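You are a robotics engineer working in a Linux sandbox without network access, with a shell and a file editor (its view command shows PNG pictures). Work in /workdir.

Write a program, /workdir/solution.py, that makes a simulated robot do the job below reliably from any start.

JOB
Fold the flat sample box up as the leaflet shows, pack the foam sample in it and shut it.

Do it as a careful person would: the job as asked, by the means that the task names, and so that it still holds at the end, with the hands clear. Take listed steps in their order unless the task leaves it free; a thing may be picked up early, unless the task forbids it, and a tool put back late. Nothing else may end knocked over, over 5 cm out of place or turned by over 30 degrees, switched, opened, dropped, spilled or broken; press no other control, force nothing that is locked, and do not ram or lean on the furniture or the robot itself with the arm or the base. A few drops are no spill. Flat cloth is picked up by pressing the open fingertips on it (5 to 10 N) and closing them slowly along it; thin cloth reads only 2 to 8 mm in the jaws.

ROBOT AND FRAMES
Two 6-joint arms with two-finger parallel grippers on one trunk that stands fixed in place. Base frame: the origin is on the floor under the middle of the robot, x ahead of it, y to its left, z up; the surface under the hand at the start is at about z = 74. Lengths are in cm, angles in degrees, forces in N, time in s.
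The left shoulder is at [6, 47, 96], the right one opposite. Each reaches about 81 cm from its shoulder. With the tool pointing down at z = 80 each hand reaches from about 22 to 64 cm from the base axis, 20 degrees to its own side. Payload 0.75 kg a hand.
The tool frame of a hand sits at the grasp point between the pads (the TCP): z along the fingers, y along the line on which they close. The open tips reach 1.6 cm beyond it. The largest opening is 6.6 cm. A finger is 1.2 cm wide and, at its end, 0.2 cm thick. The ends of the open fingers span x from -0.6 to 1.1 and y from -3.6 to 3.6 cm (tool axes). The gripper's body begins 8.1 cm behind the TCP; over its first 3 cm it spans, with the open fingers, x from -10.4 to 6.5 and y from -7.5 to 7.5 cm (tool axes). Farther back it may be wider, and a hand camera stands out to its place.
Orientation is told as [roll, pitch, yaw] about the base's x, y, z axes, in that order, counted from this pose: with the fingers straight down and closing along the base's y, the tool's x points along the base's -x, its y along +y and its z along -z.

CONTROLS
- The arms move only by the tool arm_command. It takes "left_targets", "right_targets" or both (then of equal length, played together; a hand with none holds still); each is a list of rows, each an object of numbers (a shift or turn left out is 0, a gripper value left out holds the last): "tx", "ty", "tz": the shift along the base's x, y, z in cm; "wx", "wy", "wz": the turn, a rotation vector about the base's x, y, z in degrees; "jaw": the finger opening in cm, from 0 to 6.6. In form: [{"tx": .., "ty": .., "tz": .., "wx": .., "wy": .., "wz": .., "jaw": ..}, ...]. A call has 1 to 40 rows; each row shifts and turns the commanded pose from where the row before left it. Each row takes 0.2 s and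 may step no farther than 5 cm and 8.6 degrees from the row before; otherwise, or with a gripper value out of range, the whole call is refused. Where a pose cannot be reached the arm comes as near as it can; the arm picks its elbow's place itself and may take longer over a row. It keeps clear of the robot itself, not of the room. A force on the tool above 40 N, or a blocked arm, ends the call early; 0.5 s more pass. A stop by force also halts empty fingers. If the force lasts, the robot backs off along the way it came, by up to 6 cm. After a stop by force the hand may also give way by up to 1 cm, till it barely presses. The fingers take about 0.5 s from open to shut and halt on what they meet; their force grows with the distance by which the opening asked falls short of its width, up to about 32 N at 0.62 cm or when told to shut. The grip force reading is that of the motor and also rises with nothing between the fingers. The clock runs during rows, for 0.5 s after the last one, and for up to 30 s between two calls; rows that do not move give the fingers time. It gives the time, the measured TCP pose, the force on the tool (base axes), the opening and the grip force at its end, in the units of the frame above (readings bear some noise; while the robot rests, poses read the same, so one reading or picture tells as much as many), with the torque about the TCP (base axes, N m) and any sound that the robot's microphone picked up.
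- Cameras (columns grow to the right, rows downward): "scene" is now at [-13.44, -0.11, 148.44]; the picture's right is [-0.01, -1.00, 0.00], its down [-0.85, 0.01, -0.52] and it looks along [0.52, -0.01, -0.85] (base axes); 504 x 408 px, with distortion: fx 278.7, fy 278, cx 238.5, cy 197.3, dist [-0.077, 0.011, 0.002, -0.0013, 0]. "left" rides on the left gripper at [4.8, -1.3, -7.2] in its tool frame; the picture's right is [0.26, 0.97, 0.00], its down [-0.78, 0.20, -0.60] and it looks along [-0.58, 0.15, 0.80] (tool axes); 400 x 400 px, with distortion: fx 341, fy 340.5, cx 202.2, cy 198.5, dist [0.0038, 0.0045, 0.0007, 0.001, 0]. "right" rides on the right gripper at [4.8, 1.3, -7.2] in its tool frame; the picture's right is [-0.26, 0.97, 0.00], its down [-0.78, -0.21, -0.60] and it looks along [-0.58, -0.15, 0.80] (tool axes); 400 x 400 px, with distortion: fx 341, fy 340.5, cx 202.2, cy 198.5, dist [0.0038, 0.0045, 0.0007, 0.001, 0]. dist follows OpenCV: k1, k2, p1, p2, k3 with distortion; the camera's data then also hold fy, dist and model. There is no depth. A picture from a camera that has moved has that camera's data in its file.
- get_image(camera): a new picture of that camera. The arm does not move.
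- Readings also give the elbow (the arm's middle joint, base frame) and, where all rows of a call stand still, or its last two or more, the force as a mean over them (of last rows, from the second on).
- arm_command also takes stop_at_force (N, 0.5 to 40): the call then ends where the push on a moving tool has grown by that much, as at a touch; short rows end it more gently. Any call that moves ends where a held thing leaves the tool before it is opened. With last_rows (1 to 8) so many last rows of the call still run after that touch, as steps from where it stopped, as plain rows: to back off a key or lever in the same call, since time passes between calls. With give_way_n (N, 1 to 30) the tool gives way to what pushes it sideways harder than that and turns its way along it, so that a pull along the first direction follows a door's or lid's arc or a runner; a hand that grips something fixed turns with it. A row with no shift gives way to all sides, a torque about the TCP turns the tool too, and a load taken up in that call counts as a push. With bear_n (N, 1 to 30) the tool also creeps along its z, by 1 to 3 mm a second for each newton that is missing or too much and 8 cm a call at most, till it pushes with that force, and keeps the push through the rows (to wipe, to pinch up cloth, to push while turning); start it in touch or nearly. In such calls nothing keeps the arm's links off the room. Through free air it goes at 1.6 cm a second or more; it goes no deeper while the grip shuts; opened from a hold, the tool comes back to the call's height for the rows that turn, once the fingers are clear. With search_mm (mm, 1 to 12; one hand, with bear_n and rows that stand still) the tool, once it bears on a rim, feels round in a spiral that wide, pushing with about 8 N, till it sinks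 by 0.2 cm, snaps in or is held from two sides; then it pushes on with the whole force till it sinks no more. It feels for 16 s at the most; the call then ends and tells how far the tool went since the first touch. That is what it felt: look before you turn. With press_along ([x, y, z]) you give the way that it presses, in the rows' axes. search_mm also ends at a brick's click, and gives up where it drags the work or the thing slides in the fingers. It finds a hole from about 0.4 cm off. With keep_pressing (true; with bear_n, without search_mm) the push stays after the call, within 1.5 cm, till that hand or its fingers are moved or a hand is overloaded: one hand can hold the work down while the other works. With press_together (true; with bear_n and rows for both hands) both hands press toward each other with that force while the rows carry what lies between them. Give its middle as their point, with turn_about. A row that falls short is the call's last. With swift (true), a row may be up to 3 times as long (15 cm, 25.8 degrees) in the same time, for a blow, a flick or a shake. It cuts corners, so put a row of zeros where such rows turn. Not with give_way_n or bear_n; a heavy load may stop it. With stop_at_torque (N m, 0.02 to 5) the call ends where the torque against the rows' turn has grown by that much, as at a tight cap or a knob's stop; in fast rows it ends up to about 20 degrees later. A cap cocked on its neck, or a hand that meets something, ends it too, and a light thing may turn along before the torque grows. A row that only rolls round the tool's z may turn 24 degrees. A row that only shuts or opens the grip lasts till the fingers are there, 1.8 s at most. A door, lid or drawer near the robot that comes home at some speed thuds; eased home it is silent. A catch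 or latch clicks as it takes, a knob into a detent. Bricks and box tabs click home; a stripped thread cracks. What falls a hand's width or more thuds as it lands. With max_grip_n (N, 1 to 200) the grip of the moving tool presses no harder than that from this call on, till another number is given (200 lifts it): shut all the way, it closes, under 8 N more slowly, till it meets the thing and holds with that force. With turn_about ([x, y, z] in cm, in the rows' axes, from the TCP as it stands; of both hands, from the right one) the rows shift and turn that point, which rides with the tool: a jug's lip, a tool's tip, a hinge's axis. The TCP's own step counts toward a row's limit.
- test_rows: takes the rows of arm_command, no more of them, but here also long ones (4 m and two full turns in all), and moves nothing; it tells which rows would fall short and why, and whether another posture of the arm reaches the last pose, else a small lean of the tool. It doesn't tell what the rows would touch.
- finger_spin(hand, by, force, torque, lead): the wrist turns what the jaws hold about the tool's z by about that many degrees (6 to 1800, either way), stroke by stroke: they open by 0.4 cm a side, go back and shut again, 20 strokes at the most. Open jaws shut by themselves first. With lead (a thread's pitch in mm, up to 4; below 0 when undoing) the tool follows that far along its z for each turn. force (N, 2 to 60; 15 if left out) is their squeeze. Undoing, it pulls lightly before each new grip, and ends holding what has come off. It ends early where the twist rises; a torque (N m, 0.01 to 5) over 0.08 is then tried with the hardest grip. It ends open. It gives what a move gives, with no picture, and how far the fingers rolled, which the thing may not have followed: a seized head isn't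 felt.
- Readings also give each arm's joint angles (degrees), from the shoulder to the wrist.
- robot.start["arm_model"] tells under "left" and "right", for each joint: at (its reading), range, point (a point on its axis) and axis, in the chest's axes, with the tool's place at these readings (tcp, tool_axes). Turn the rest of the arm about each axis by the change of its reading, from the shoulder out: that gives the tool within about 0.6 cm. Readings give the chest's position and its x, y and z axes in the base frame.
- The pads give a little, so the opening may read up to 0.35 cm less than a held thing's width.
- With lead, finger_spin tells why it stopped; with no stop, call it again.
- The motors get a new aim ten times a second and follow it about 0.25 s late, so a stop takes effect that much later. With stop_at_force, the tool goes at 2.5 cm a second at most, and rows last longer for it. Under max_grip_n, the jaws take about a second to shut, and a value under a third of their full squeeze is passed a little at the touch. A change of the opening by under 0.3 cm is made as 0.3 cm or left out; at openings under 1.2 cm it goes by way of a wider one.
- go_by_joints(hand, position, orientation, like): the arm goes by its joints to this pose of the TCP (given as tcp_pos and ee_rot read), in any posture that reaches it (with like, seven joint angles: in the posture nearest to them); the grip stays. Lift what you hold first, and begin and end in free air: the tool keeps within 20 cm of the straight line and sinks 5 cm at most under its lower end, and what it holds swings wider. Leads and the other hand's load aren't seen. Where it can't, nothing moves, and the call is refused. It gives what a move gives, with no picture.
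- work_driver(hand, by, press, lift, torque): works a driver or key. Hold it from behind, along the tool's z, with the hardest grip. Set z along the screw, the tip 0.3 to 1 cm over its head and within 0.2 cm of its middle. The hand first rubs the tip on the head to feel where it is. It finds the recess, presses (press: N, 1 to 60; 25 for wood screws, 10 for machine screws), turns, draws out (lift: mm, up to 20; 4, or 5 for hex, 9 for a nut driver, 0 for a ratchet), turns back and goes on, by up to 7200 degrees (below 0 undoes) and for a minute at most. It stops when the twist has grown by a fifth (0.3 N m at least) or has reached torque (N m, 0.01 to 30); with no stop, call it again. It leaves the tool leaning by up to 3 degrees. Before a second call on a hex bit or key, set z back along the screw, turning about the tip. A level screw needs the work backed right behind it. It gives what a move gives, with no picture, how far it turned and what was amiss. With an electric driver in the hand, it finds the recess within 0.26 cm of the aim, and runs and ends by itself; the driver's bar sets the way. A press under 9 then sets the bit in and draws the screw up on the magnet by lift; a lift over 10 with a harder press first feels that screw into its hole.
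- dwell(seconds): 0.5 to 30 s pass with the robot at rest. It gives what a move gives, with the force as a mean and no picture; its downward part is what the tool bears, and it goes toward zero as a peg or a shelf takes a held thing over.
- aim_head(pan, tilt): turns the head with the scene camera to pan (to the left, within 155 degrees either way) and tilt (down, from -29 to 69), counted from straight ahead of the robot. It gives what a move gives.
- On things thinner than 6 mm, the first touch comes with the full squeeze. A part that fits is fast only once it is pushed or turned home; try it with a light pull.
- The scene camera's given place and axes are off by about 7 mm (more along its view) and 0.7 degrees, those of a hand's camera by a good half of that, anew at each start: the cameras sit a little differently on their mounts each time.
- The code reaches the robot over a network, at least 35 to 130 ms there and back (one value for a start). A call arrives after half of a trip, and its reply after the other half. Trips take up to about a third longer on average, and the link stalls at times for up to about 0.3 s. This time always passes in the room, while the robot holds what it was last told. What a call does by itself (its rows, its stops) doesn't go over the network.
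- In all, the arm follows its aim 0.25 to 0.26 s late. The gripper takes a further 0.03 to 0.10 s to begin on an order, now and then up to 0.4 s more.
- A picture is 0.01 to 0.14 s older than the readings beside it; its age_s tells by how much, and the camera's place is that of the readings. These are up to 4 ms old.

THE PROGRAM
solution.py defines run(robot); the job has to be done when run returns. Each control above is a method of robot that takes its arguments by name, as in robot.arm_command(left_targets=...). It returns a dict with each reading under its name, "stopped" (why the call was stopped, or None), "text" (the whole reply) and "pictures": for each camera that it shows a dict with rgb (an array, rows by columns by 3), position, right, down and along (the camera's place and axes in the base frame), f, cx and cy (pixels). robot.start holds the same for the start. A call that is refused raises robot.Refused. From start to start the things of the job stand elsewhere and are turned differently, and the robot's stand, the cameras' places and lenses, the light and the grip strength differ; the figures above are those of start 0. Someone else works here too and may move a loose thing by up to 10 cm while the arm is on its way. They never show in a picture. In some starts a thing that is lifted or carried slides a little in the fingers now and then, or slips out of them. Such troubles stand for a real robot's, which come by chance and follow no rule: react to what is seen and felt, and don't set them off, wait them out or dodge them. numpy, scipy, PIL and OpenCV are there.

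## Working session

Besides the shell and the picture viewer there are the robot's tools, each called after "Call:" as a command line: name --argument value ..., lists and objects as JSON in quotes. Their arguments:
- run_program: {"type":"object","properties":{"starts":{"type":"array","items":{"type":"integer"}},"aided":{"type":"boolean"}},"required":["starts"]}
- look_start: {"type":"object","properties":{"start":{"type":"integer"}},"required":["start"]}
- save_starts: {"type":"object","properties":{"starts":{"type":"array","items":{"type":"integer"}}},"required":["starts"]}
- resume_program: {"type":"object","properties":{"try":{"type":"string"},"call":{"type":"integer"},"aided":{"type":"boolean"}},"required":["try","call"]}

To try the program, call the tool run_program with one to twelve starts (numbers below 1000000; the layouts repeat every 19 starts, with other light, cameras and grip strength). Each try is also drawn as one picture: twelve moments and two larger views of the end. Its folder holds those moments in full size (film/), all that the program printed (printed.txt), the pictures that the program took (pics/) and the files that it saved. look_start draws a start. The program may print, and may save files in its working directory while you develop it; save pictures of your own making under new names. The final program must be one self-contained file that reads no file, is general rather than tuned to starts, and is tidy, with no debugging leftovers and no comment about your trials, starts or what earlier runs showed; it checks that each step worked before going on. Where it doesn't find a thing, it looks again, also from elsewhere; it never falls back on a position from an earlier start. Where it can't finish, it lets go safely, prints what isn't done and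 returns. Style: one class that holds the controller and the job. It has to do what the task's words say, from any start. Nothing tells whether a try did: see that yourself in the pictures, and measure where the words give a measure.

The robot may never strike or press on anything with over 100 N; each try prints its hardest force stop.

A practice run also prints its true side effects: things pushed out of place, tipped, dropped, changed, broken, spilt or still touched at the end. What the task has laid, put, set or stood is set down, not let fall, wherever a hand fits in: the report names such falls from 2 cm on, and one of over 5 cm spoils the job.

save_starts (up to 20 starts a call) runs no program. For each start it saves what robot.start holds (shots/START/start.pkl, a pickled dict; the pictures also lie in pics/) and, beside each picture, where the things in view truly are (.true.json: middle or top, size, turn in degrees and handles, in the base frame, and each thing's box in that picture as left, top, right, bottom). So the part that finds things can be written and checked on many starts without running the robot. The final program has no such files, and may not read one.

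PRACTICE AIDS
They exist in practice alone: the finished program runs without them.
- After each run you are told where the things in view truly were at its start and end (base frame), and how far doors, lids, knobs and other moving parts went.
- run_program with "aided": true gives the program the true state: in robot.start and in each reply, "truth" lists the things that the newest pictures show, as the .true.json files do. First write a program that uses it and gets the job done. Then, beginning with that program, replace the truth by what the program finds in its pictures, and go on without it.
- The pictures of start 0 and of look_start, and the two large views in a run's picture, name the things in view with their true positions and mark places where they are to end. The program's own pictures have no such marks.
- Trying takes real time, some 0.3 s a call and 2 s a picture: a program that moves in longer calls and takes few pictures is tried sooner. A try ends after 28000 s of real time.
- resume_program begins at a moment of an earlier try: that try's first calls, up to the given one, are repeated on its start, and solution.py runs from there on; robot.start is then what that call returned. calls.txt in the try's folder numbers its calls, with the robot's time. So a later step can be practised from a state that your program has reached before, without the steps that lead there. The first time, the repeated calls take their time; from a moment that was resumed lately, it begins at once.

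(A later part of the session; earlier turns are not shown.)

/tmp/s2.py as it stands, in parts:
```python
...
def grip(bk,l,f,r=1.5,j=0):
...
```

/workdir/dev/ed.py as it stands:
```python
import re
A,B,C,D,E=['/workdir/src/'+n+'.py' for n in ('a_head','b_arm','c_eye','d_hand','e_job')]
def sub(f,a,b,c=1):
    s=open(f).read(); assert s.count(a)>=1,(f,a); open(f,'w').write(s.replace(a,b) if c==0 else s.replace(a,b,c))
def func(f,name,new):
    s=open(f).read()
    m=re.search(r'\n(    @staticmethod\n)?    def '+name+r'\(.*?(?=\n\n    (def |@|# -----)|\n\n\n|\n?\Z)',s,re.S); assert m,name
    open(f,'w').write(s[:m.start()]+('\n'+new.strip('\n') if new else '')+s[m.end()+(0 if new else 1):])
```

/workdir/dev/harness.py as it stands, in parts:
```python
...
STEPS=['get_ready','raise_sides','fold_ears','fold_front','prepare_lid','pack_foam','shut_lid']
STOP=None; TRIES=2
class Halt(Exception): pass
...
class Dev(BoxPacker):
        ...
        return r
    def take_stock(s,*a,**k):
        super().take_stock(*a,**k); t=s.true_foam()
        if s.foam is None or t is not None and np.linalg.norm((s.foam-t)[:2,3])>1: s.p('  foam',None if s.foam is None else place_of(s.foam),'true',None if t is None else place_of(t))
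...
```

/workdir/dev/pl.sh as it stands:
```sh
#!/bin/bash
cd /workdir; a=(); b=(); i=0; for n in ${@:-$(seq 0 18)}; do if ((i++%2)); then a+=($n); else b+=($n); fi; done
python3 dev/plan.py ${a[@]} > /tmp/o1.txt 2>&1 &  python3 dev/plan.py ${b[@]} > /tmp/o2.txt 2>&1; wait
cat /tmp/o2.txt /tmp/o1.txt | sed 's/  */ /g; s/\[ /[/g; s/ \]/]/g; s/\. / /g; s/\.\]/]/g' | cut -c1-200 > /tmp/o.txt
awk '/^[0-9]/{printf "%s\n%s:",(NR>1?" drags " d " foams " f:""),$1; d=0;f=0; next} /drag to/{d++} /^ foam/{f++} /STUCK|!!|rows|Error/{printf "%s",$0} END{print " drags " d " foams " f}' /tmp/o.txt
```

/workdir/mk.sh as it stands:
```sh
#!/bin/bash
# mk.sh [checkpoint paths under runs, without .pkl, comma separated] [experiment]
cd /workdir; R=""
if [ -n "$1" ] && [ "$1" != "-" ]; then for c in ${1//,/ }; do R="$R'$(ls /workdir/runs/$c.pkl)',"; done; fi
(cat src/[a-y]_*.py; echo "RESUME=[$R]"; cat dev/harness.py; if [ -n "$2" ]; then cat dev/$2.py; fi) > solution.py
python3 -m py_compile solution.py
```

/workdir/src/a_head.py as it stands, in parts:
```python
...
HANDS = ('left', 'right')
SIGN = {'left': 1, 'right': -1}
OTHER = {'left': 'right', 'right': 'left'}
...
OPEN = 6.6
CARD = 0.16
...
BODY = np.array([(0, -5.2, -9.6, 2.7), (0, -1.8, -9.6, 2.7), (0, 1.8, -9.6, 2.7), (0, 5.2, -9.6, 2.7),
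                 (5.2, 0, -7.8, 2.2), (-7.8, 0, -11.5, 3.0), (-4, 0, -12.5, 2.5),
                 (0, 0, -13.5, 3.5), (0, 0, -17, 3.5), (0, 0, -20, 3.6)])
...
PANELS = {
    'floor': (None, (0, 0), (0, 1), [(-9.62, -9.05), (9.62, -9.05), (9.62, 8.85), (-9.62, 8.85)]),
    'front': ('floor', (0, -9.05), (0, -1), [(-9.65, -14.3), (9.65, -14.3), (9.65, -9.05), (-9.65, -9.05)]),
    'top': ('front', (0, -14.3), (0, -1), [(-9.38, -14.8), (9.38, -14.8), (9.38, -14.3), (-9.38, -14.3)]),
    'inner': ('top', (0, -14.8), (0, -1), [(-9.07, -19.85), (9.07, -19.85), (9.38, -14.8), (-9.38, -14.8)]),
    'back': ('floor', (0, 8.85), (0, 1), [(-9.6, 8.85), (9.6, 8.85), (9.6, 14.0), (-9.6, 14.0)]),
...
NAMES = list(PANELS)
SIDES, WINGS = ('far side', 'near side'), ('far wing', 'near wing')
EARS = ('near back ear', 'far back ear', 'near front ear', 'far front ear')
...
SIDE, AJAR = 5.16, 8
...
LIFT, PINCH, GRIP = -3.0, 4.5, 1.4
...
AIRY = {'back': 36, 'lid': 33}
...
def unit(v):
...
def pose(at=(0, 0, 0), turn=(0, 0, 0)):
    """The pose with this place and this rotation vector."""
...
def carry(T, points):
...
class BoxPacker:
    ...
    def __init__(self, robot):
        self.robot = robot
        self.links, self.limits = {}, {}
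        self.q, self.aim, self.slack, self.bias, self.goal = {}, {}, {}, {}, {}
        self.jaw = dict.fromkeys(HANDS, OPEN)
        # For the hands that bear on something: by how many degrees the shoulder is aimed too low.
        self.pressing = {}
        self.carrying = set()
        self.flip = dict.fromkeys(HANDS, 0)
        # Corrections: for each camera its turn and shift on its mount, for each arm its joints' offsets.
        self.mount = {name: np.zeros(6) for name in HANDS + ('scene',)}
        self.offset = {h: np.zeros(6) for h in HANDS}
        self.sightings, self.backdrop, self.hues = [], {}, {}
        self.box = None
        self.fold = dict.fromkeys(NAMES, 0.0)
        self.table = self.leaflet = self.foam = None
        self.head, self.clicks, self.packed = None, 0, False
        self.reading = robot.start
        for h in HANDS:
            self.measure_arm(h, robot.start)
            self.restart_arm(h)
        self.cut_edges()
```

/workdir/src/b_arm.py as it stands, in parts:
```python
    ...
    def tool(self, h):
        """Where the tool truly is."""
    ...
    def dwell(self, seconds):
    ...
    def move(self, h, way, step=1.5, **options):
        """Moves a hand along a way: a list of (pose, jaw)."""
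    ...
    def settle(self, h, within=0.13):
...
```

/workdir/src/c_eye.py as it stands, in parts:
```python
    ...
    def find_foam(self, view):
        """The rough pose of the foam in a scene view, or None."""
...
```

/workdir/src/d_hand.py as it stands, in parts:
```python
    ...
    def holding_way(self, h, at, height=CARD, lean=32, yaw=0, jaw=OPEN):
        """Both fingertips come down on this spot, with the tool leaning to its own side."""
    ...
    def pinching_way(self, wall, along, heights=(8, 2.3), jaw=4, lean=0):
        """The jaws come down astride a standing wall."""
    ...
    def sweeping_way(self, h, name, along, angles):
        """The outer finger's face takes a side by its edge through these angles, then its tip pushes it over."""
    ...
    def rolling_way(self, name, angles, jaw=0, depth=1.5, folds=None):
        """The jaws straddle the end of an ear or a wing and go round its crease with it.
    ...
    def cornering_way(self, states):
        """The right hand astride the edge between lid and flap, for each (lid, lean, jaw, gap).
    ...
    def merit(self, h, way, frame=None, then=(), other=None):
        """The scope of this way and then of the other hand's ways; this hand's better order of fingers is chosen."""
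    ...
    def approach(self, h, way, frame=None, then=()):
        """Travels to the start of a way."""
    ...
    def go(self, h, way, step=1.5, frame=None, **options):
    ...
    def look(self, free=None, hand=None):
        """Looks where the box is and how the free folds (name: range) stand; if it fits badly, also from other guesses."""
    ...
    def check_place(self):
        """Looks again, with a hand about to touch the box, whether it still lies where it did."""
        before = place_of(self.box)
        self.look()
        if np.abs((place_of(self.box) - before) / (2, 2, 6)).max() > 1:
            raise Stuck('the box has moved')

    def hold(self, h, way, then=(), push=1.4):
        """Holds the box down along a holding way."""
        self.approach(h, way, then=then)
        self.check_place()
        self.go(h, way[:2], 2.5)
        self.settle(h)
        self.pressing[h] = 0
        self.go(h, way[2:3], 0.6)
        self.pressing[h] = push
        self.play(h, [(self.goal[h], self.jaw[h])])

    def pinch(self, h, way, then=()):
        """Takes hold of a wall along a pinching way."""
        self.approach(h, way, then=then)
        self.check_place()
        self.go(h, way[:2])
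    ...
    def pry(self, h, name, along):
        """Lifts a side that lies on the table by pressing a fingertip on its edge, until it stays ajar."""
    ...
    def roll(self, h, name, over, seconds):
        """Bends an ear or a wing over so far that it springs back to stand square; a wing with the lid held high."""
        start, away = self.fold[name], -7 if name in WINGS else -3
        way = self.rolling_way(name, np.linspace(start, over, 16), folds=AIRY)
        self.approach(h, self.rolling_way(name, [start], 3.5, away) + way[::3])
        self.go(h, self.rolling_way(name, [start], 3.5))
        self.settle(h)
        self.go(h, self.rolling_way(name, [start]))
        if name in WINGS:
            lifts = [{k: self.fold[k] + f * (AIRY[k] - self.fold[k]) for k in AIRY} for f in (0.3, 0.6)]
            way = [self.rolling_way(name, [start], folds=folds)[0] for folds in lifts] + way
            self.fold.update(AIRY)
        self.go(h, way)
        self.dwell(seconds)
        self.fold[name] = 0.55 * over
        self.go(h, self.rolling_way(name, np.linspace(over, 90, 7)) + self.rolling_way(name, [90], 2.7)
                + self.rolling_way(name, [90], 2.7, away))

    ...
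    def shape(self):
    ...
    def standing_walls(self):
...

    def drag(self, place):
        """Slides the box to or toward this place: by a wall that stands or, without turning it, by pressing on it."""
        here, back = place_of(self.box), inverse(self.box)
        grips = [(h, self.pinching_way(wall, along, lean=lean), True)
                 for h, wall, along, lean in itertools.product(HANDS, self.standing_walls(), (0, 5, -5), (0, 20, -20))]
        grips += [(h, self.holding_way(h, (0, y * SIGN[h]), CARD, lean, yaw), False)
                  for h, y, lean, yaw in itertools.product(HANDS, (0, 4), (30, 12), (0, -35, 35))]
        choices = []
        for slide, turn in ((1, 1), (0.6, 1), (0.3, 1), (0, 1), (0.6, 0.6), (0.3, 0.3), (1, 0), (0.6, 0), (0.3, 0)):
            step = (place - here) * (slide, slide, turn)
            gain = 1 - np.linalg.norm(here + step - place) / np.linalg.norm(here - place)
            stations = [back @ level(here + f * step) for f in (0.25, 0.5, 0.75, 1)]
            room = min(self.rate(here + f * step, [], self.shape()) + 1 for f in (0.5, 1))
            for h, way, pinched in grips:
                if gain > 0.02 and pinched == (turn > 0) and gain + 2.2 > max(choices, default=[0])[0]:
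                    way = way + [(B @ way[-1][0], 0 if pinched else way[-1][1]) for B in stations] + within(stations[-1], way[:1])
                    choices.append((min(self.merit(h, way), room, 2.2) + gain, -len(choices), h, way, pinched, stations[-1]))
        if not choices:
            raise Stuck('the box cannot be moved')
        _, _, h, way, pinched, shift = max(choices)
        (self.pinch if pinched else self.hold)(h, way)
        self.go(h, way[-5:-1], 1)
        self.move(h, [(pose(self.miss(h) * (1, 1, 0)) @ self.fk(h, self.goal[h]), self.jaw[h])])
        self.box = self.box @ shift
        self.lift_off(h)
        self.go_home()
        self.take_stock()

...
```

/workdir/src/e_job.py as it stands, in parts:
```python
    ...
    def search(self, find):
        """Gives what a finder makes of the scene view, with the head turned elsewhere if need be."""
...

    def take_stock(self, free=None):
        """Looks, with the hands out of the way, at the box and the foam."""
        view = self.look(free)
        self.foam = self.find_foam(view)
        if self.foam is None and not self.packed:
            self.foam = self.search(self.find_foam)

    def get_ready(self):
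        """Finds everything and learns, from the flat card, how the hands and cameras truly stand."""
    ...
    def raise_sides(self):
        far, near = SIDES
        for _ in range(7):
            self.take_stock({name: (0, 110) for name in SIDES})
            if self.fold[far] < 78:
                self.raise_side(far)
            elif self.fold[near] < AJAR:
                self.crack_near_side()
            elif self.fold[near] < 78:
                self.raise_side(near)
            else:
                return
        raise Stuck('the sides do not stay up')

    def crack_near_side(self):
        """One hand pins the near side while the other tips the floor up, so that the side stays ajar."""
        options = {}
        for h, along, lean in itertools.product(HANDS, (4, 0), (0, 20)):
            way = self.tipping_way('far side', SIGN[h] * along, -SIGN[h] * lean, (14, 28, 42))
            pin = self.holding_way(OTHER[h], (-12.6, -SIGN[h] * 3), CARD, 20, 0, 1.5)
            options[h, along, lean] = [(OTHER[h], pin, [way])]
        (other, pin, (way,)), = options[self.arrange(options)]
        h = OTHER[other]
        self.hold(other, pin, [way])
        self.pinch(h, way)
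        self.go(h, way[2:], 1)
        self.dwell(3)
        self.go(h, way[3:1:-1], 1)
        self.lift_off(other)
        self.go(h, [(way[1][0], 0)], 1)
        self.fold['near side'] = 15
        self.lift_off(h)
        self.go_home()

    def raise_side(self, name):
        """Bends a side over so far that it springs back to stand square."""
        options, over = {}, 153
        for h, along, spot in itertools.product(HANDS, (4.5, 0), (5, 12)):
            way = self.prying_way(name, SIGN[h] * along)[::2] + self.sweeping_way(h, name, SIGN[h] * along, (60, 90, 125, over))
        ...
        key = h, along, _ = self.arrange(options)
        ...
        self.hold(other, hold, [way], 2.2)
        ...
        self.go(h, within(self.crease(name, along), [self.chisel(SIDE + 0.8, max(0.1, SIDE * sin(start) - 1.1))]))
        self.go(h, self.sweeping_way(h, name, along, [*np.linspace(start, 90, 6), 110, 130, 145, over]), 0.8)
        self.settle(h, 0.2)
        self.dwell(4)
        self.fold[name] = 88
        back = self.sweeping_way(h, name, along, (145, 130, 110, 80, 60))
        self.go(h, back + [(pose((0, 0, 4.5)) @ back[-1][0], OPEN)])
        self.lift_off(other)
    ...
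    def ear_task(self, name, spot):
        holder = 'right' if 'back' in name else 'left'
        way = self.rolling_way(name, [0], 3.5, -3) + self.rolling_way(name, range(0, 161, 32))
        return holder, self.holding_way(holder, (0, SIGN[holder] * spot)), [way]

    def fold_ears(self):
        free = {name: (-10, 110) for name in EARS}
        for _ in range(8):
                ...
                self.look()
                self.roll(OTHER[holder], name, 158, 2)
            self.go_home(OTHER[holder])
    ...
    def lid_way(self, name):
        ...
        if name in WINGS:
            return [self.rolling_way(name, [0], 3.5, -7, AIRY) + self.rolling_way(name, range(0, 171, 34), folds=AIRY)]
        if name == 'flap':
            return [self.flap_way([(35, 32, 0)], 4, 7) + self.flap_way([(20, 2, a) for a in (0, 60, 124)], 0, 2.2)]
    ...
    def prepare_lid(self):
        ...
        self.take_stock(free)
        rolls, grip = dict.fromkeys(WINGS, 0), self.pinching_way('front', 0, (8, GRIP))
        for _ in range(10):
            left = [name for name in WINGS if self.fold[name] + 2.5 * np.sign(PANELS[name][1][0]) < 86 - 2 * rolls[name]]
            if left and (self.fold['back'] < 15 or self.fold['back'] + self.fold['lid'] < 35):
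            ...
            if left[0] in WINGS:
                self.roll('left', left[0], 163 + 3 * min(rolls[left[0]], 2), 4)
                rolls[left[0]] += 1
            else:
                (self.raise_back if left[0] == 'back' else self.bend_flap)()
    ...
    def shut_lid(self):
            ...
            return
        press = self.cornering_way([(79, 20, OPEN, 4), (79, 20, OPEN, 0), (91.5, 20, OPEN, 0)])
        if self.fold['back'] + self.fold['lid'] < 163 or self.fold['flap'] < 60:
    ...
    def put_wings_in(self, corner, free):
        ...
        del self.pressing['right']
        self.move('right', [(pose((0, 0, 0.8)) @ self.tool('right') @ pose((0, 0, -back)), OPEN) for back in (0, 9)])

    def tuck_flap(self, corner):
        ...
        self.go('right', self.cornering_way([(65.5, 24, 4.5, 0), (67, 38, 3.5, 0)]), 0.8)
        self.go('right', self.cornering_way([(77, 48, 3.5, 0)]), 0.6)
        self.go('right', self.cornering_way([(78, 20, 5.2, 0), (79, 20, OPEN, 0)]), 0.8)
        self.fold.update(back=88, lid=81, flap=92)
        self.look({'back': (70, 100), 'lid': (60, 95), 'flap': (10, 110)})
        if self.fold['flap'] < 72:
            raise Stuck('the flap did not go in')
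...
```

```bash
cd /workdir; cat > /tmp/e.py <<'EOF'
exec(open('/workdir/dev/ed.py').read())
# folds in work are kept on the controller
sub(A,"""        self.fold = dict.fromkeys(NAMES, 0.0)
""","""        self.fold = dict.fromkeys(NAMES, 0.0)
        # The folds that are being worked on, with the range in which each is looked for; how often each was bent.
        self.free, self.bends = {}, dict.fromkeys(NAMES, 0)
""")
func(E,'take_stock','''
    def take_stock(self, free=None):
        """Looks, with the hands out of the way, at the foam and at the box with these or the last free folds."""
        self.free = free or self.free
        self.foam = self.find_foam(self.look(self.free))
        if self.foam is None and not self.packed:
            self.foam = self.search(self.find_foam)
''')
sub(E,"self.take_stock({name: (0, 110) for name in SIDES})","self.take_stock()")
sub(E,"""        self.pinch(h, way)
        self.go(h, way[2:], 1)
        self.dwell(3)""","""        self.pinch(h, way)
        self.free.update({'near side': (0, 110), 'near wing': (0, 40)})
        self.go(h, way[2:], 1)
        self.dwell(3)""")
sub(E,"options, over = {}, 153","options, over = {}, 155 + 3 * min(self.bends[name], 2)")
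sub(E,"""        self.look()
        if self.fold[name] < AJAR:
            self.pry(h, name, along)""","""        self.look()
        self.free[name] = (0, 110)
        if self.fold[name] < AJAR:
            self.pry(h, name, along)""")
sub(E,"""        self.go(h, self.sweeping_way(h, name, along, [*np.linspace(start, 90, 6), 110, 130, 145, over]), 0.8)
        self.settle(h, 0.2)
        self.dwell(4)
        self.fold[name] = 88
        back = self.sweeping_way(h, name, along, (145, 130, 110, 80, 60))
""","""        self.pressing[h] = 0
        self.go(h, self.sweeping_way(h, name, along, [*np.linspace(start, 90, 6), 110, 130, 145, over]), 0.8)
        self.dwell(6)
        del self.pressing[h]
        self.fold[name] = 86
        self.bends[name] += 1
        self.free.update({ear: (-50, 10) for ear in EARS if PANELS[ear][0] == name})
        back = self.sweeping_way(h, name, along, (135, 110, 80, 60))
""")
sub(E,"""        way = self.rolling_way(name, [0], 3.5, -3) + self.rolling_way(name, range(0, 161, 32))
""","""        way = self.rolling_way(name, [self.fold[name]], 3.5, -3) + self.rolling_way(name, np.linspace(self.fold[name], 160, 6))
""")
sub(E,"free = {name: (-10, 110) for name in EARS}","free = {name: (-50, 110) for name in EARS}")
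sub(E,"self.roll(OTHER[holder], name, 158, 2)","self.roll(OTHER[holder], name, 158 + 3 * min(self.bends[name], 2), 2)")
sub(D,"""        self.fold[name] = 0.55 * over
""","""        self.fold[name] = 0.55 * over
        self.bends[name] += 1
""")
sub(E,"""        rolls, grip = dict.fromkeys(WINGS, 0), self.pinching_way('front', 0, (8, GRIP))""","""        grip = self.pinching_way('front', 0, (8, GRIP))""")
sub(E,"< 86 - 2 * rolls[name]]","< 86 - 2 * self.bends[name]]")
sub(E,"""163 + 3 * min(rolls[left[0]], 2), 4)
                rolls[left[0]] += 1
""","""163 + 3 * min(self.bends[left[0]], 2), 4)
""")
sub(E,"""            return [self.rolling_way(name, [0], 3.5, -7, AIRY) + self.rolling_way(name, range(0, 171, 34), folds=AIRY)]""",
"""            return [self.rolling_way(name, [0], 3.5, -7, AIRY) + self.rolling_way(name, range(0, 171, 34), folds=AIRY)
                    + self.rolling_way(name, [130, 90], 2.7, -7, AIRY)]""")
sub(D,"""        self.approach(h, self.rolling_way(name, [start], 3.5, away) + way[::3])
""","""        leave = self.rolling_way(name, [90], 2.7, away, AIRY)
        self.approach(h, self.rolling_way(name, [start], 3.5, away) + way[::3] + way[10:11] + leave)
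""")
sub(D,"""        self.go(h, self.rolling_way(name, np.linspace(over, 90, 7)) + self.rolling_way(name, [90], 2.7)
                + self.rolling_way(name, [90], 2.7, away))""","""        self.go(h, self.rolling_way(name, np.linspace(over, 90, 7)) + self.rolling_way(name, [90], 2.7) + leave)""")
# dragging
sub(D,'''        grips += [(h, self.holding_way(h, (0, y * SIGN[h]), CARD, lean, yaw), False)
                  for h, y, lean, yaw in itertools.product(HANDS, (0, 4), (30, 12), (0, -35, 35))]
''','''        grips = [grip for grip in grips if not self.grazes(grip[1][-1][0])]
        grips += [(h, self.holding_way(h, (0, y * SIGN[h]), CARD, lean, yaw), False)
                  for h, y, lean, yaw in itertools.product(HANDS, (4, 0, 11)[:3 - len(self.standing_walls()) // 2], (30, 12), (0, -35, 35))]
''')
sub(D,'''                    choices.append((min(self.merit(h, way), room, 2.2) + gain, -len(choices), h, way, pinched, stations[-1]))
''','''                    # Fingertips that press while they push away from their shoulder dig in.
                    dig = 0 if pinched else max(0, step[:2] @ unit(here[:2] - self.links[h][0][:2]))
                    choices.append((min(self.merit(h, way), room, 2.2) + gain - 0.7 * dig, -len(choices), h, way, pinched, stations[-1]))
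''')
sub(D,'''    def drag(self, place):''','''    def grazes(self, T):
        """Whether the gripper's body comes near the card at this pose in the box's frame, either way round."""
        body = np.r_[BODY, BODY * (-1, 1, 1, 1)]
        return (np.linalg.norm(carry(T, body[:, None, :3]) - self.shape(), axis=-1) - body[:, 3:]).min() < 1.5

    def drag(self, place):''')
# closing
sub(E,"""        self.move('right', [(pose((0, 0, 0.8)) @ self.tool('right') @ pose((0, 0, -back)), OPEN) for back in (0, 9)])""",
"""        self.go('right', [(pose((0, -back, up)) @ hold[-1][0], OPEN) for back, up in ((0.3, 0.5), (4, 0.8), (8, 4))])""")
sub(E,"""[(79, 20, OPEN, 4), (79, 20, OPEN, 0), (91.5, 20, OPEN, 0)])""","""[(83, 14, OPEN, 4), (83, 14, OPEN, 0), (91.5, 20, OPEN, 0)])""")
sub(E,"""        self.go('right', self.cornering_way([(77, 48, 3.5, 0)]), 0.6)
        self.go('right', self.cornering_way([(78, 20, 5.2, 0), (79, 20, OPEN, 0)]), 0.8)
        self.fold.update(back=88, lid=81, flap=92)
""","""        self.go('right', self.cornering_way([(77, 48, 3.5, 0)]), 0.6)
        self.go('right', self.cornering_way([(82, 22, 3.5, 0)]), 0.6)
        self.go('right', self.cornering_way([(83, 10, 4.5, 0), (83, 14, OPEN, 0)]), 0.8)
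        self.fold.update(back=88, lid=84, flap=92)
""")
EOF
python3 /tmp/e.py; sed -i 's/STOP=None; TRIES=2/STOP=None; TRIES=4/' dev/harness.py; ./mk.sh -; time dev/pl.sh 1 12 16 8; cat /tmp/o.txt
```

```text
1: rows 2770 drags 6 foams 2
16: rows 3097 drags 9 foams 2
12: rows 3342 drags 11 foams 2
8: rows 2999 drags 9 foams 2
1 [40.9 18.4 31] table [53 18 2] leaflet [61.2 26.7 2] foam [46 -14 -79]
 foam [46 -14 -79] -> [59 -26 -90]
 drag to [36.2 2.5 31] got [39.5 13.6 31]
 drag to [36.2 2.5 31] got [36.2 2.5 31]
 arranged ('left', 4.5, 5) [36.2 2.5 31] rate 3.5 4s
 arranged ('left', 4, 0) [36.2 2.5 31] rate 3.5 0s
 drag to [42.5 2.2 3] got [42.5 2.3 3]
 arranged ('left', 0, 12) [42.5 2.3 3] rate 3.5 2s
 arranged ('near front ear', 2) [42.5 2.3 3] rate 2.5 0s
 arranged ('near back ear', 2) [42.5 2.3 3] rate 2.2 0s
 drag to [36.2 2.2 3] got [36.2 2.2 3]
 arranged ('far back ear', 2) [36.2 2.2 3] rate 3.5 1s
 drag to [36.2 1 0] got [36.2 1 -0]
 arranged ('far front ear', 2) [36.2 1 -0] rate 3.5 1s
 drag to [36.9 2.5 3] got [36.9 2.5 3]
 arranged front [36.9 2.5 3] rate 2.2 2s
 arranged lid [36.9 2.5 3] rate 3.5 0s
 arranged 20 [36.9 2.5 3] rate 3.5 0s
 foam [59 -26 -90] -> [36.9 2.8 3]
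 arranged shut [36.9 2.5 3] rate 2.7 0s
 rows 2770
16 [26.9 8 30] table [45.5 14.5 3.5] leaflet [51 19.9 0] foam [38.3 -15.2 40]
 foam [38.3 -15.2 40] -> [62 -35 90]
 drag to [30 0 30] got [30 0 30]
 arranged ('left', 4.5, 5) [30 0 30] rate 3.5 3s
 drag to [36.2 -0.2 29] got [36.2 -0.2 29]
 arranged ('left', 4, 0) [36.2 -0.2 29] rate 3.5 2s
 drag to [40 -10.2 19] got [38.5 -6.2 23]
 drag to [40 -10.2 19] got [40 -10.2 19]
 arranged ('right', -4.5, 5) [40 -10.2 19] rate 3.5 5s
 arranged ('far front ear', 2) [40 -10.2 19] rate 3.5 0s
 drag to [33.8 1.5 4] got [33.8 1.5 4]
 arranged ('far back ear', 2) [33.8 1.5 4] rate 3.5 1s
 drag to [38.8 -10.2 15] got [38.8 -10.2 15]
 arranged ('near back ear', 2) [38.8 -10.2 15] rate 2.6 1s
 drag to [37.5 1.5 6] got [37.5 1.5 6]
 arranged front [37.5 1.5 6] rate 2.2 2s
 arranged lid [37.5 1.5 6] rate 2.8 0s
 drag to [41.9 -10.2 37] got [41.9 -10.2 37]
 arranged lid [41.9 -10.2 37] rate 3.5 1s
 drag to [36.2 2.2 4] got [36.2 2.3 4]
 arranged lid [36.2 2.3 4] rate 3.5 1s
 arranged 20 [36.2 2.3 4] rate 3.5 0s
 foam [62 -35 90] -> [36.2 2.5 4]
 arranged shut [36.2 2.3 4] rate 2.7 0s
 rows 3097
12 [29.6 12.5 -10] table [42.5 22 -1] leaflet [51.3 12.8 2] foam [33.2 -11.8 -87]
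 foam [33.2 -11.8 -87] -> [59 -29 -135]
 drag to [30 -4 -10] got [30 -4 -10]
 arranged ('right', -4.5, 5) [30 -4 -10] rate 3.5 4s
 drag to [36.2 -5.2 29] got [36.2 -5.3 29]
 arranged ('left', 4, 0) [36.2 -5.3 29] rate 3.5 2s
 drag to [40 -11.5 19] got [38.5 -9 19]
 drag to [40 -11.5 19] got [40 -11.5 19]
 arranged ('right', -4.5, 5) [40 -11.5 19] rate 3.5 5s
 arranged ('near front ear', 2) [40 -11.5 19] rate 2.5 0s
 drag to [33.8 1.5 4] got [36.2 -3.7 4]
 arranged ('far front ear', 2) [36.2 -3.7 4] rate 2.4 1s
 drag to [33.8 1.5 4] got [33.8 1.5 4]
 arranged ('far back ear', 2) [33.8 1.5 4] rate 3.5 1s
 drag to [38.8 -10.2 15] got [36.7 -5.5 15]
 drag to [38.8 -10.2 15] got [38.7 -10.3 15]
 arranged ('near back ear', 2) [38.7 -10.3 15] rate 2.6 2s
 drag to [37.5 -2.5 4] got [37.5 -2.5 4]
 arranged front [37.5 -2.5 4] rate 2.2 2s
 arranged lid [37.5 -2.5 4] rate 2.2 0s
 drag to [38.8 -10.2 25] got [38.8 -10.2 25]
 arranged lid [38.8 -10.2 25] rate 2.3 1s
 drag to [36.2 2.2 4] got [36.2 2.3 4]
 arranged lid [36.2 2.3 4] rate 3.5 1s
 arranged 20 [36.2 2.3 4] rate 3.5 0s
 foam [59 -29 -135] -> [36.2 2.5 4]
 arranged shut [36.2 2.3 4] rate 2.7 0s
 rows 3342
8 [35.4 11.3 61] table [43 24.5 42.5] leaflet [54.3 26.7 46] foam [56.3 -8.9 170]
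 foam [56.3 -8.9 170] -> [59 -26 135]
 drag to [33.1 0 61] got [34.7 7.9 61]
 drag to [33.1 0 61] got [33.1 -0 61]
 arranged ('left', 4.5, 5) [33.1 -0 61] rate 2.3 5s
 drag to [38.1 9 29] got [38.1 9 29]
 arranged ('left', 4, 0) [38.1 9 29] rate 3.5 2s
 drag to [39.4 9 29] got [39.4 9 29]
 arranged ('left', 0, 12) [39.4 9 29] rate 2.3 3s
 drag to [36.2 0 5] got [36.2 0 5]
 arranged ('far back ear', 2) [36.2 0 5] rate 3.5 2s
 arranged ('far front ear', 2) [36.2 0 5] rate 3.4 0s
 drag to [38.1 2.5 12] got [38.1 2.5 12]
 arranged front [38.1 2.5 12] rate 2.2 2s
 drag to [40 1.2 17] got [40 1.3 17]
 arranged lid [40 1.3 17] rate 2.4 2s
 drag to [41.9 -1.2 35] got [41.9 -1.2 35]
 arranged lid [41.9 -1.2 35] rate 3.5 1s
 drag to [36.2 6.5 11] got [36.2 6.5 11]
 arranged lid [36.2 6.5 11] rate 3.5 1s
 arranged 20 [36.2 6.5 11] rate 3.4 0s
 foam [59 -26 135] -> [36.2 6.8 -169]
 arranged shut [36.2 6.5 11] rate 2.7 0s
 rows 2999
real	1m6.058s
user	1m26.635s
sys	0m0.538s
```

Call:
run_program --starts '[20,31,27,35]' --aided true

```text
start 20: the program ran to its end; ended at 222 s after 104 calls; force stops 4, the hardest at 40 N; side effects: none; picture: runs/083_start20/film.png
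truly, at the start (base frame, cm): flat sample box middle [40.9, 18.4, 74.1], turned 31.0 degrees; foam sample middle [46.0, -14.0, 75.7], turned -79.0 degrees; flat sample box inside top [40.9, 18.5, 74.2], turned 31.0 degrees; flat sample box left front ear middle [36.6, 2.1, 74.1], turned to -0.0 degrees (shut 90.0, open 0.0); flat sample box inner wall middle [49.8, 3.7, 74.1], turned to -0.0 degrees (shut 90.0, open 0.0); flat sample box back wall middle [34.9, 28.3, 74.1], turned to -0.0 degrees (shut 90.0, open 0.0); flat sample box right back ear middle [45.4, 34.5, 74.1], turned to 0.0 degrees (shut 90.0, open 0.0); flat sample box wall top middle [48.4, 6.1, 74.1], turned to -0.0 degrees (shut 90.0, open 0.0); flat sample box left side middle [30.5, 12.1, 74.1], turned to 0.0 degrees (shut 90.0, open 0.0); flat sample box front wall middle [46.9, 8.5, 74.1], turned to -0.0 degrees (shut 90.0, open 0.0); flat sample box right side middle [51.4, 24.7, 74.1], turned to 0.0 degrees (shut 90.0, open 0.0); flat sample box lid middle [29.1, 37.9, 74.1], turned to -0.0 degrees (shut 90.0, open 0.0); flat sample box right lid wing middle [38.6, 44.1, 74.1], turned to 0.0 degrees (shut 90.0, open 0.0); flat sample box left back ear middle [24.6, 21.9, 74.1], turned to 0.0 degrees (shut 90.0, open 0.0); flat sample box left lid wing middle [19.2, 32.3, 74.1], turned to 0.0 degrees (shut 90.0, open 0.0); leaflet for the sample box middle [70.8, 27.0, 87.3], turned -88.0 degrees
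truly, at the end (base frame, cm): flat sample box middle [41.4, 15.0, 74.1], turned 33.0 degrees; foam sample middle [58.5, -26.8, 75.7], turned -90.0 degrees; flat sample box inside top [41.3, 15.1, 74.2], turned 33.0 degrees; flat sample box lid middle [29.1, 34.2, 74.1], turned to -0.0 degrees (shut 90.0, open 0.0); flat sample box right lid wing middle [38.4, 40.6, 74.1], turned to 0.0 degrees (shut 90.0, open 0.0); flat sample box lid flap middle [23.2, 43.3, 74.1], turned to 0.0 degrees (shut 90.0, open 0.0); flat sample box back wall middle [35.1, 24.7, 74.1], turned to 0.0 degrees (shut 90.0, open 0.0); flat sample box left lid wing middle [19.3, 28.4, 74.1], turned to 0.0 degrees (shut 90.0, open 0.0); flat sample box right back ear middle [45.4, 31.3, 74.1], turned to 0.4 degrees (shut 90.0, open 0.0); flat sample box left back ear middle [24.9, 18.1, 74.2], turned to 0.8 degrees (shut 90.0, open 0.0); flat sample box right side middle [51.6, 21.6, 74.1], turned to 0.3 degrees (shut 90.0, open 0.0); flat sample box left side middle [31.1, 8.4, 74.1], turned to 0.6 degrees (shut 90.0, open 0.0)
truly, parts that move: flat sample box left front ear turns from 90 (shut) to 0 (open) degrees: -0 at the start, -0 to 0.2 on the way, 0.2 at the end; flat sample box inner wall turns from 90 (shut) to 0 (open) degrees: -0 at the start, -0 to -0 on the way, -0 at the end; flat sample box back wall turns from 90 (shut) to 0 (open) degrees: -0 at the start, -0 to 0.2 on the way, 0 at the end; flat sample box right back ear turns from 90 (shut) to 0 (open) degrees: 0 at the start, 0 to 0.4 on the way, 0.4 at the end; flat sample box wall top turns from 90 (shut) to 0 (open) degrees: -0 at the start, -0.1 to -0 on the way, -0.1 at the end; flat sample box left side turns from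 90 (shut) to 0 (open) degrees: 0 at the start, 0 to 0.6 on the way, 0.6 at the end; flat sample box front wall turns from 90 (shut) to 0 (open) degrees: -0 at the start, -0 to 0.2 on the way, 0.2 at the end; flat sample box right side turns from 90 (shut) to 0 (open) degrees: 0 at the start, 0 to 0.3 on the way, 0.3 at the end
While raising the sides: a move ended early: stopped in row 5 (left hand): the force on the tool passed its limit at 40 N (the readings are from after the stop); the commanded pose is now the measured one.
While raising the sides: a move ended early: stopped in row 3 (left hand): the force on the tool passed its limit at 40 N (the readings are from after the stop); the commanded pose is now the measured one.
While raising the sides: a move ended early: stopped in row 5 (left hand): the force on the tool passed its limit at 40 N (the readings are from after the stop); the commanded pose is now the measured one.
While raising the sides: a move ended early: stopped in row 5 (left hand): the force on the tool passed its limit at 40 N (the readings are from after the stop); the commanded pose is now the measured one.

start 31: the program ran to its end; ended at 467 s after 212 calls; force stops 4, the hardest at 49 N; side effects: none; picture: runs/083_start31/film.png
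truly, at the start (base frame, cm): flat sample box middle [29.6, 12.5, 74.1], turned -10.0 degrees; foam sample middle [33.2, -11.8, 75.8], turned -87.0 degrees; flat sample box inside top [29.6, 12.6, 74.2], turned -10.0 degrees; flat sample box inner wall middle [26.6, -4.4, 74.1], turned to -0.0 degrees (shut 90.0, open 0.0); flat sample box wall top middle [27.1, -1.7, 74.1], turned to -0.0 degrees (shut 90.0, open 0.0); flat sample box front wall middle [27.6, 1.1, 74.1], turned to -0.0 degrees (shut 90.0, open 0.0); flat sample box right front ear middle [39.5, -1.1, 74.1], turned to -0.0 degrees (shut 90.0, open 0.0); flat sample box right side middle [41.6, 10.4, 74.1], turned to 0.0 degrees (shut 90.0, open 0.0); flat sample box back wall middle [31.6, 23.9, 74.1], turned to -0.0 degrees (shut 90.0, open 0.0); flat sample box right back ear middle [43.6, 21.7, 74.1], turned to 0.0 degrees (shut 90.0, open 0.0); flat sample box lid middle [33.6, 34.9, 74.1], turned to 0.0 degrees (shut 90.0, open 0.0); leaflet for the sample box middle [60.9, 13.1, 87.3], turned -88.0 degrees; flat sample box right lid wing middle [44.8, 33.3, 74.1], turned to 0.0 degrees (shut 90.0, open 0.0); flat sample box left lid wing middle [22.5, 37.3, 74.1], turned to 0.0 degrees (shut 90.0, open 0.0); flat sample box lid flap middle [35.5, 45.6, 74.1], turned to 0.0 degrees (shut 90.0, open 0.0)
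truly, at the end (base frame, cm): flat sample box middle [36.8, -4.2, 74.1], turned 30.0 degrees; foam sample middle [58.4, -29.1, 75.7], turned 1.0 degrees; flat sample box inside top [36.8, -4.1, 74.2], turned 30.0 degrees; flat sample box lid flap middle [20.0, 24.9, 74.1], turned to 1.2 degrees (shut 90.0, open 0.0); flat sample box right lid wing middle [35.0, 21.5, 74.2], turned to 0.0 degrees (shut 90.0, open 0.0); flat sample box left front ear middle [32.2, -20.3, 74.5], turned to 0.8 degrees (shut 90.0, open 0.0); flat sample box lid middle [25.4, 15.5, 74.2], turned to -1.8 degrees (shut 90.0, open 0.0); flat sample box inner wall middle [45.5, -19.0, 74.1], turned to -0.1 degrees (shut 90.0, open 0.0); flat sample box wall top middle [44.1, -16.6, 74.1], turned to -0.1 degrees (shut 90.0, open 0.0); flat sample box right back ear middle [39.8, 10.8, 76.6], turned to -6.4 degrees (shut 90.0, open 0.0); flat sample box front wall middle [42.6, -14.2, 74.1], turned to 0.2 degrees (shut 90.0, open 0.0); flat sample box left side middle [26.3, -10.3, 74.4], turned to 7.0 degrees (shut 90.0, open 0.0); yellow t-shirt middle [25.9, -73.9, 77.5], its own corners (two of the hem, then the upper outer ends) [[17.9, -73.4, 74.2], [25.6, -71.5, 74.1], [27.7, -83.9, 74.1], [19.9, -66.7, 74.3]], the middle of its top edge [35.2, -79.1, 74.2], 18% lying open; flat sample box left lid wing middle [15.5, 10.2, 74.7], turned to 13.7 degrees (shut 90.0, open 0.0)
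truly, parts that move: flat sample box inner wall turns from 90 (shut) to 0 (open) degrees: -0 at the start, -0.1 to 0.2 on the way, -0.1 at the end; flat sample box wall top turns from 90 (shut) to 0 (open) degrees: -0 at the start, -0.1 to 0.4 on the way, -0.1 at the end; flat sample box front wall turns from 90 (shut) to 0 (open) degrees: -0 at the start, -0 to 2.3 on the way, 0.2 at the end; flat sample box right front ear turns from 90 (shut) to 0 (open) degrees: -0 at the start, -20.2 to 0.2 on the way, -6.4 at the end; flat sample box right side turns from 90 (shut) to 0 (open) degrees: 0 at the start, 0 to 146.6 on the way, 85.4 at the end; flat sample box back wall turns from 90 (shut) to 0 (open) degrees: -0 at the start, -0.5 to 5.4 on the way, 1.4 at the end; flat sample box right back ear turns from 90 (shut) to 0 (open) degrees: 0 at the start, -20.1 to 0.2 on the way, -6.4 at the end; flat sample box lid turns from 90 (shut) to 0 (open) degrees: 0 at the start, -18.3 to 0.3 on the way, -1.8 at the end
While raising the sides: a move ended early: stopped in row 15 (right hand): the force on the tool passed its limit at 49 N (the readings are from after the stop); the commanded pose is now the measured one.
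While raising the sides: a move ended early: stopped in row 14 (right hand): the force on the tool passed its limit at 48 N (the readings are from after the stop); the commanded pose is now the measured one.
While raising the sides: a move ended early: stopped in row 15 (right hand): the force on the tool passed its limit at 48 N (the readings are from after the stop); the commanded pose is now the measured one.
While raising the sides: a move ended early: stopped in row 3 (left hand): the force on the tool passed its limit at 40 N (the readings are from after the stop); the commanded pose is now the measured one.

start 27: the program ran to its end; ended at 1212 s after 489 calls; force stops 0; side effects: none; picture: runs/083_start27/film.png
truly, at the start (base frame, cm): flat sample box middle [35.4, 11.3, 74.1], turned 61.0 degrees; foam sample middle [56.3, -8.9, 75.7], turned 170.0 degrees; flat sample box inside top [35.3, 11.3, 74.2], turned 61.0 degrees; leaflet for the sample box middle [61.0, 33.6, 87.3], turned -44.0 degrees; flat sample box right side middle [41.3, 21.9, 74.1], turned to 0.0 degrees (shut 90.0, open 0.0); flat sample box right back ear middle [31.3, 27.5, 74.1], turned to 0.0 degrees (shut 90.0, open 0.0); flat sample box right front ear middle [51.5, 16.2, 74.1], turned to -0.0 degrees (shut 90.0, open 0.0); flat sample box left side middle [29.4, 0.6, 74.1], turned to 0.0 degrees (shut 90.0, open 0.0); flat sample box left front ear middle [39.6, -5.0, 74.1], turned to -0.0 degrees (shut 90.0, open 0.0); flat sample box right lid wing middle [20.7, 32.4, 74.1], turned to 0.0 degrees (shut 90.0, open 0.0); flat sample box back wall middle [25.3, 16.9, 74.1], turned to -0.0 degrees (shut 90.0, open 0.0); flat sample box front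 wall middle [45.5, 5.6, 74.1], turned to -0.0 degrees (shut 90.0, open 0.0); flat sample box wall top middle [48.0, 4.3, 74.1], turned to -0.0 degrees (shut 90.0, open 0.0); flat sample box inner wall middle [50.4, 2.9, 74.1], turned to -0.0 degrees (shut 90.0, open 0.0); flat sample box lid middle [15.5, 22.3, 74.1], turned to 0.0 degrees (shut 90.0, open 0.0)
truly, at the end (base frame, cm): flat sample box middle [36.3, 6.1, 74.1], turned 11.0 degrees; flat sample box inside top [36.3, 6.2, 74.2], turned 11.0 degrees; leaflet for the sample box middle [61.0, 33.6, 87.3], turned -44.0 degrees; flat sample box right back ear middle [41.3, 15.9, 76.7], turned to 89.5 degrees (shut 90.0, open 0.0); flat sample box lid middle [36.2, 6.6, 79.1], turned to 93.8 degrees (shut 90.0, open 0.0); flat sample box right side middle [45.7, 7.9, 76.7], turned to 89.9 degrees (shut 90.0, open 0.0)
truly, parts that move: flat sample box right side turns from 90 (shut) to 0 (open) degrees: 0 at the start, 0 to 154.1 on the way, 89.9 at the end; flat sample box right back ear turns from 90 (shut) to 0 (open) degrees: 0 at the start, -45.4 to 156.1 on the way, 89.5 at the end; flat sample box right front ear turns from 90 (shut) to 0 (open) degrees: -0 at the start, -45.4 to 153 on the way, 89.6 at the end; flat sample box left side turns from 90 (shut) to 0 (open) degrees: 0 at the start, -0.1 to 138.8 on the way, 89.5 at the end; flat sample box left front ear turns from 90 (shut) to 0 (open) degrees: -0 at the start, -2.7 to 153 on the way, 89.6 at the end; flat sample box right lid wing turns from 90 (shut) to 0 (open) degrees: 0 at the start, 0 to 154.4 on the way, 90.4 at the end; flat sample box back wall turns from 90 (shut) to 0 (open) degrees: -0 at the start, -7.4 to 89.5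 on the way, 89.5 at the end; flat sample box front wall turns from 90 (shut) to 0 (open) degrees: -0 at the start, -0 to 90.5 on the way, 89.5 at the end
The box is folded, packed and shut.

start 35: the program ran to its end; ended at 1125 s after 490 calls; force stops 0; side effects: none; picture: runs/083_start35/film.png
truly, at the start (base frame, cm): flat sample box middle [26.9, 8.0, 74.1], turned 30.0 degrees; foam sample middle [38.3, -15.2, 75.7], turned 40.0 degrees; flat sample box inside top [26.8, 8.1, 74.2], turned 30.0 degrees; flat sample box right side middle [37.5, 14.1, 74.1], turned to -0.0 degrees (shut 90.0, open 0.0); flat sample box right back ear middle [31.7, 24.1, 74.1], turned to 0.0 degrees (shut 90.0, open 0.0); flat sample box back wall middle [21.1, 18.0, 74.1], turned to -0.0 degrees (shut 90.0, open 0.0); flat sample box right front ear middle [43.3, 4.0, 74.1], turned to -0.0 degrees (shut 90.0, open 0.0); flat sample box front wall middle [32.7, -2.0, 74.1], turned to -0.0 degrees (shut 90.0, open 0.0); flat sample box wall top middle [34.1, -4.4, 74.1], turned to -0.0 degrees (shut 90.0, open 0.0); flat sample box left front ear middle [22.2, -8.2, 74.1], turned to -0.0 degrees (shut 90.0, open 0.0); leaflet for the sample box middle [60.6, 19.9, 87.3], turned -90.0 degrees; flat sample box inner wall middle [35.5, -6.9, 74.1], turned to -0.0 degrees (shut 90.0, open 0.0); flat sample box right lid wing middle [25.1, 33.7, 74.1], turned to 0.0 degrees (shut 90.0, open 0.0); flat sample box lid middle [15.5, 27.7, 74.1], turned to -0.0 degrees (shut 90.0, open 0.0)
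truly, at the end (base frame, cm): flat sample box middle [35.5, 0.7, 74.1], turned 4.0 degrees; flat sample box inside top [35.5, 0.8, 74.2], turned 4.0 degrees; flat sample box wall top middle [36.1, -8.1, 79.3], turned to 89.0 degrees (shut 90.0, open 0.0); flat sample box back wall middle [35.0, 9.7, 76.7], turned to 88.0 degrees (shut 90.0, open 0.0); leaflet for the sample box middle [60.6, 19.9, 87.3], turned -90.0 degrees; flat sample box front wall middle [36.1, -8.3, 76.7], turned to 89.5 degrees (shut 90.0, open 0.0); flat sample box inner wall middle [36.1, -7.8, 76.8], turned to 90.3 degrees (shut 90.0, open 0.0); flat sample box right front ear middle [42.8, -7.7, 76.7], turned to 89.6 degrees (shut 90.0, open 0.0)
truly, parts that move: flat sample box right side turns from 90 (shut) to 0 (open) degrees: -0 at the start, -0 to 147.9 on the way, 89.5 at the end; flat sample box right back ear turns from 90 (shut) to 0 (open) degrees: 0 at the start, -15.5 to 156.9 on the way, 89.2 at the end; flat sample box back wall turns from 90 (shut) to 0 (open) degrees: -0 at the start, -7.5 to 88 on the way, 88 at the end; flat sample box right front ear turns from 90 (shut) to 0 (open) degrees: -0 at the start, -15.1 to 155.3 on the way, 89.6 at the end; flat sample box front wall turns from 90 (shut) to 0 (open) degrees: -0 at the start, -0.1 to 90.5 on the way, 89.5 at the end; flat sample box wall top turns from 90 (shut) to 0 (open) degrees: -0 at the start, -0 to 100.9 on the way, 89 at the end; flat sample box left front ear turns from 90 (shut) to 0 (open) degrees: -0 at the start, -8.8 to 154.8 on the way, 89.6 at the end; flat sample box inner wall turns from 90 (shut) to 0 (open) degrees: -0 at the start, -0 to 108 on the way, 90.3 at the end
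The box is folded, packed and shut.
```

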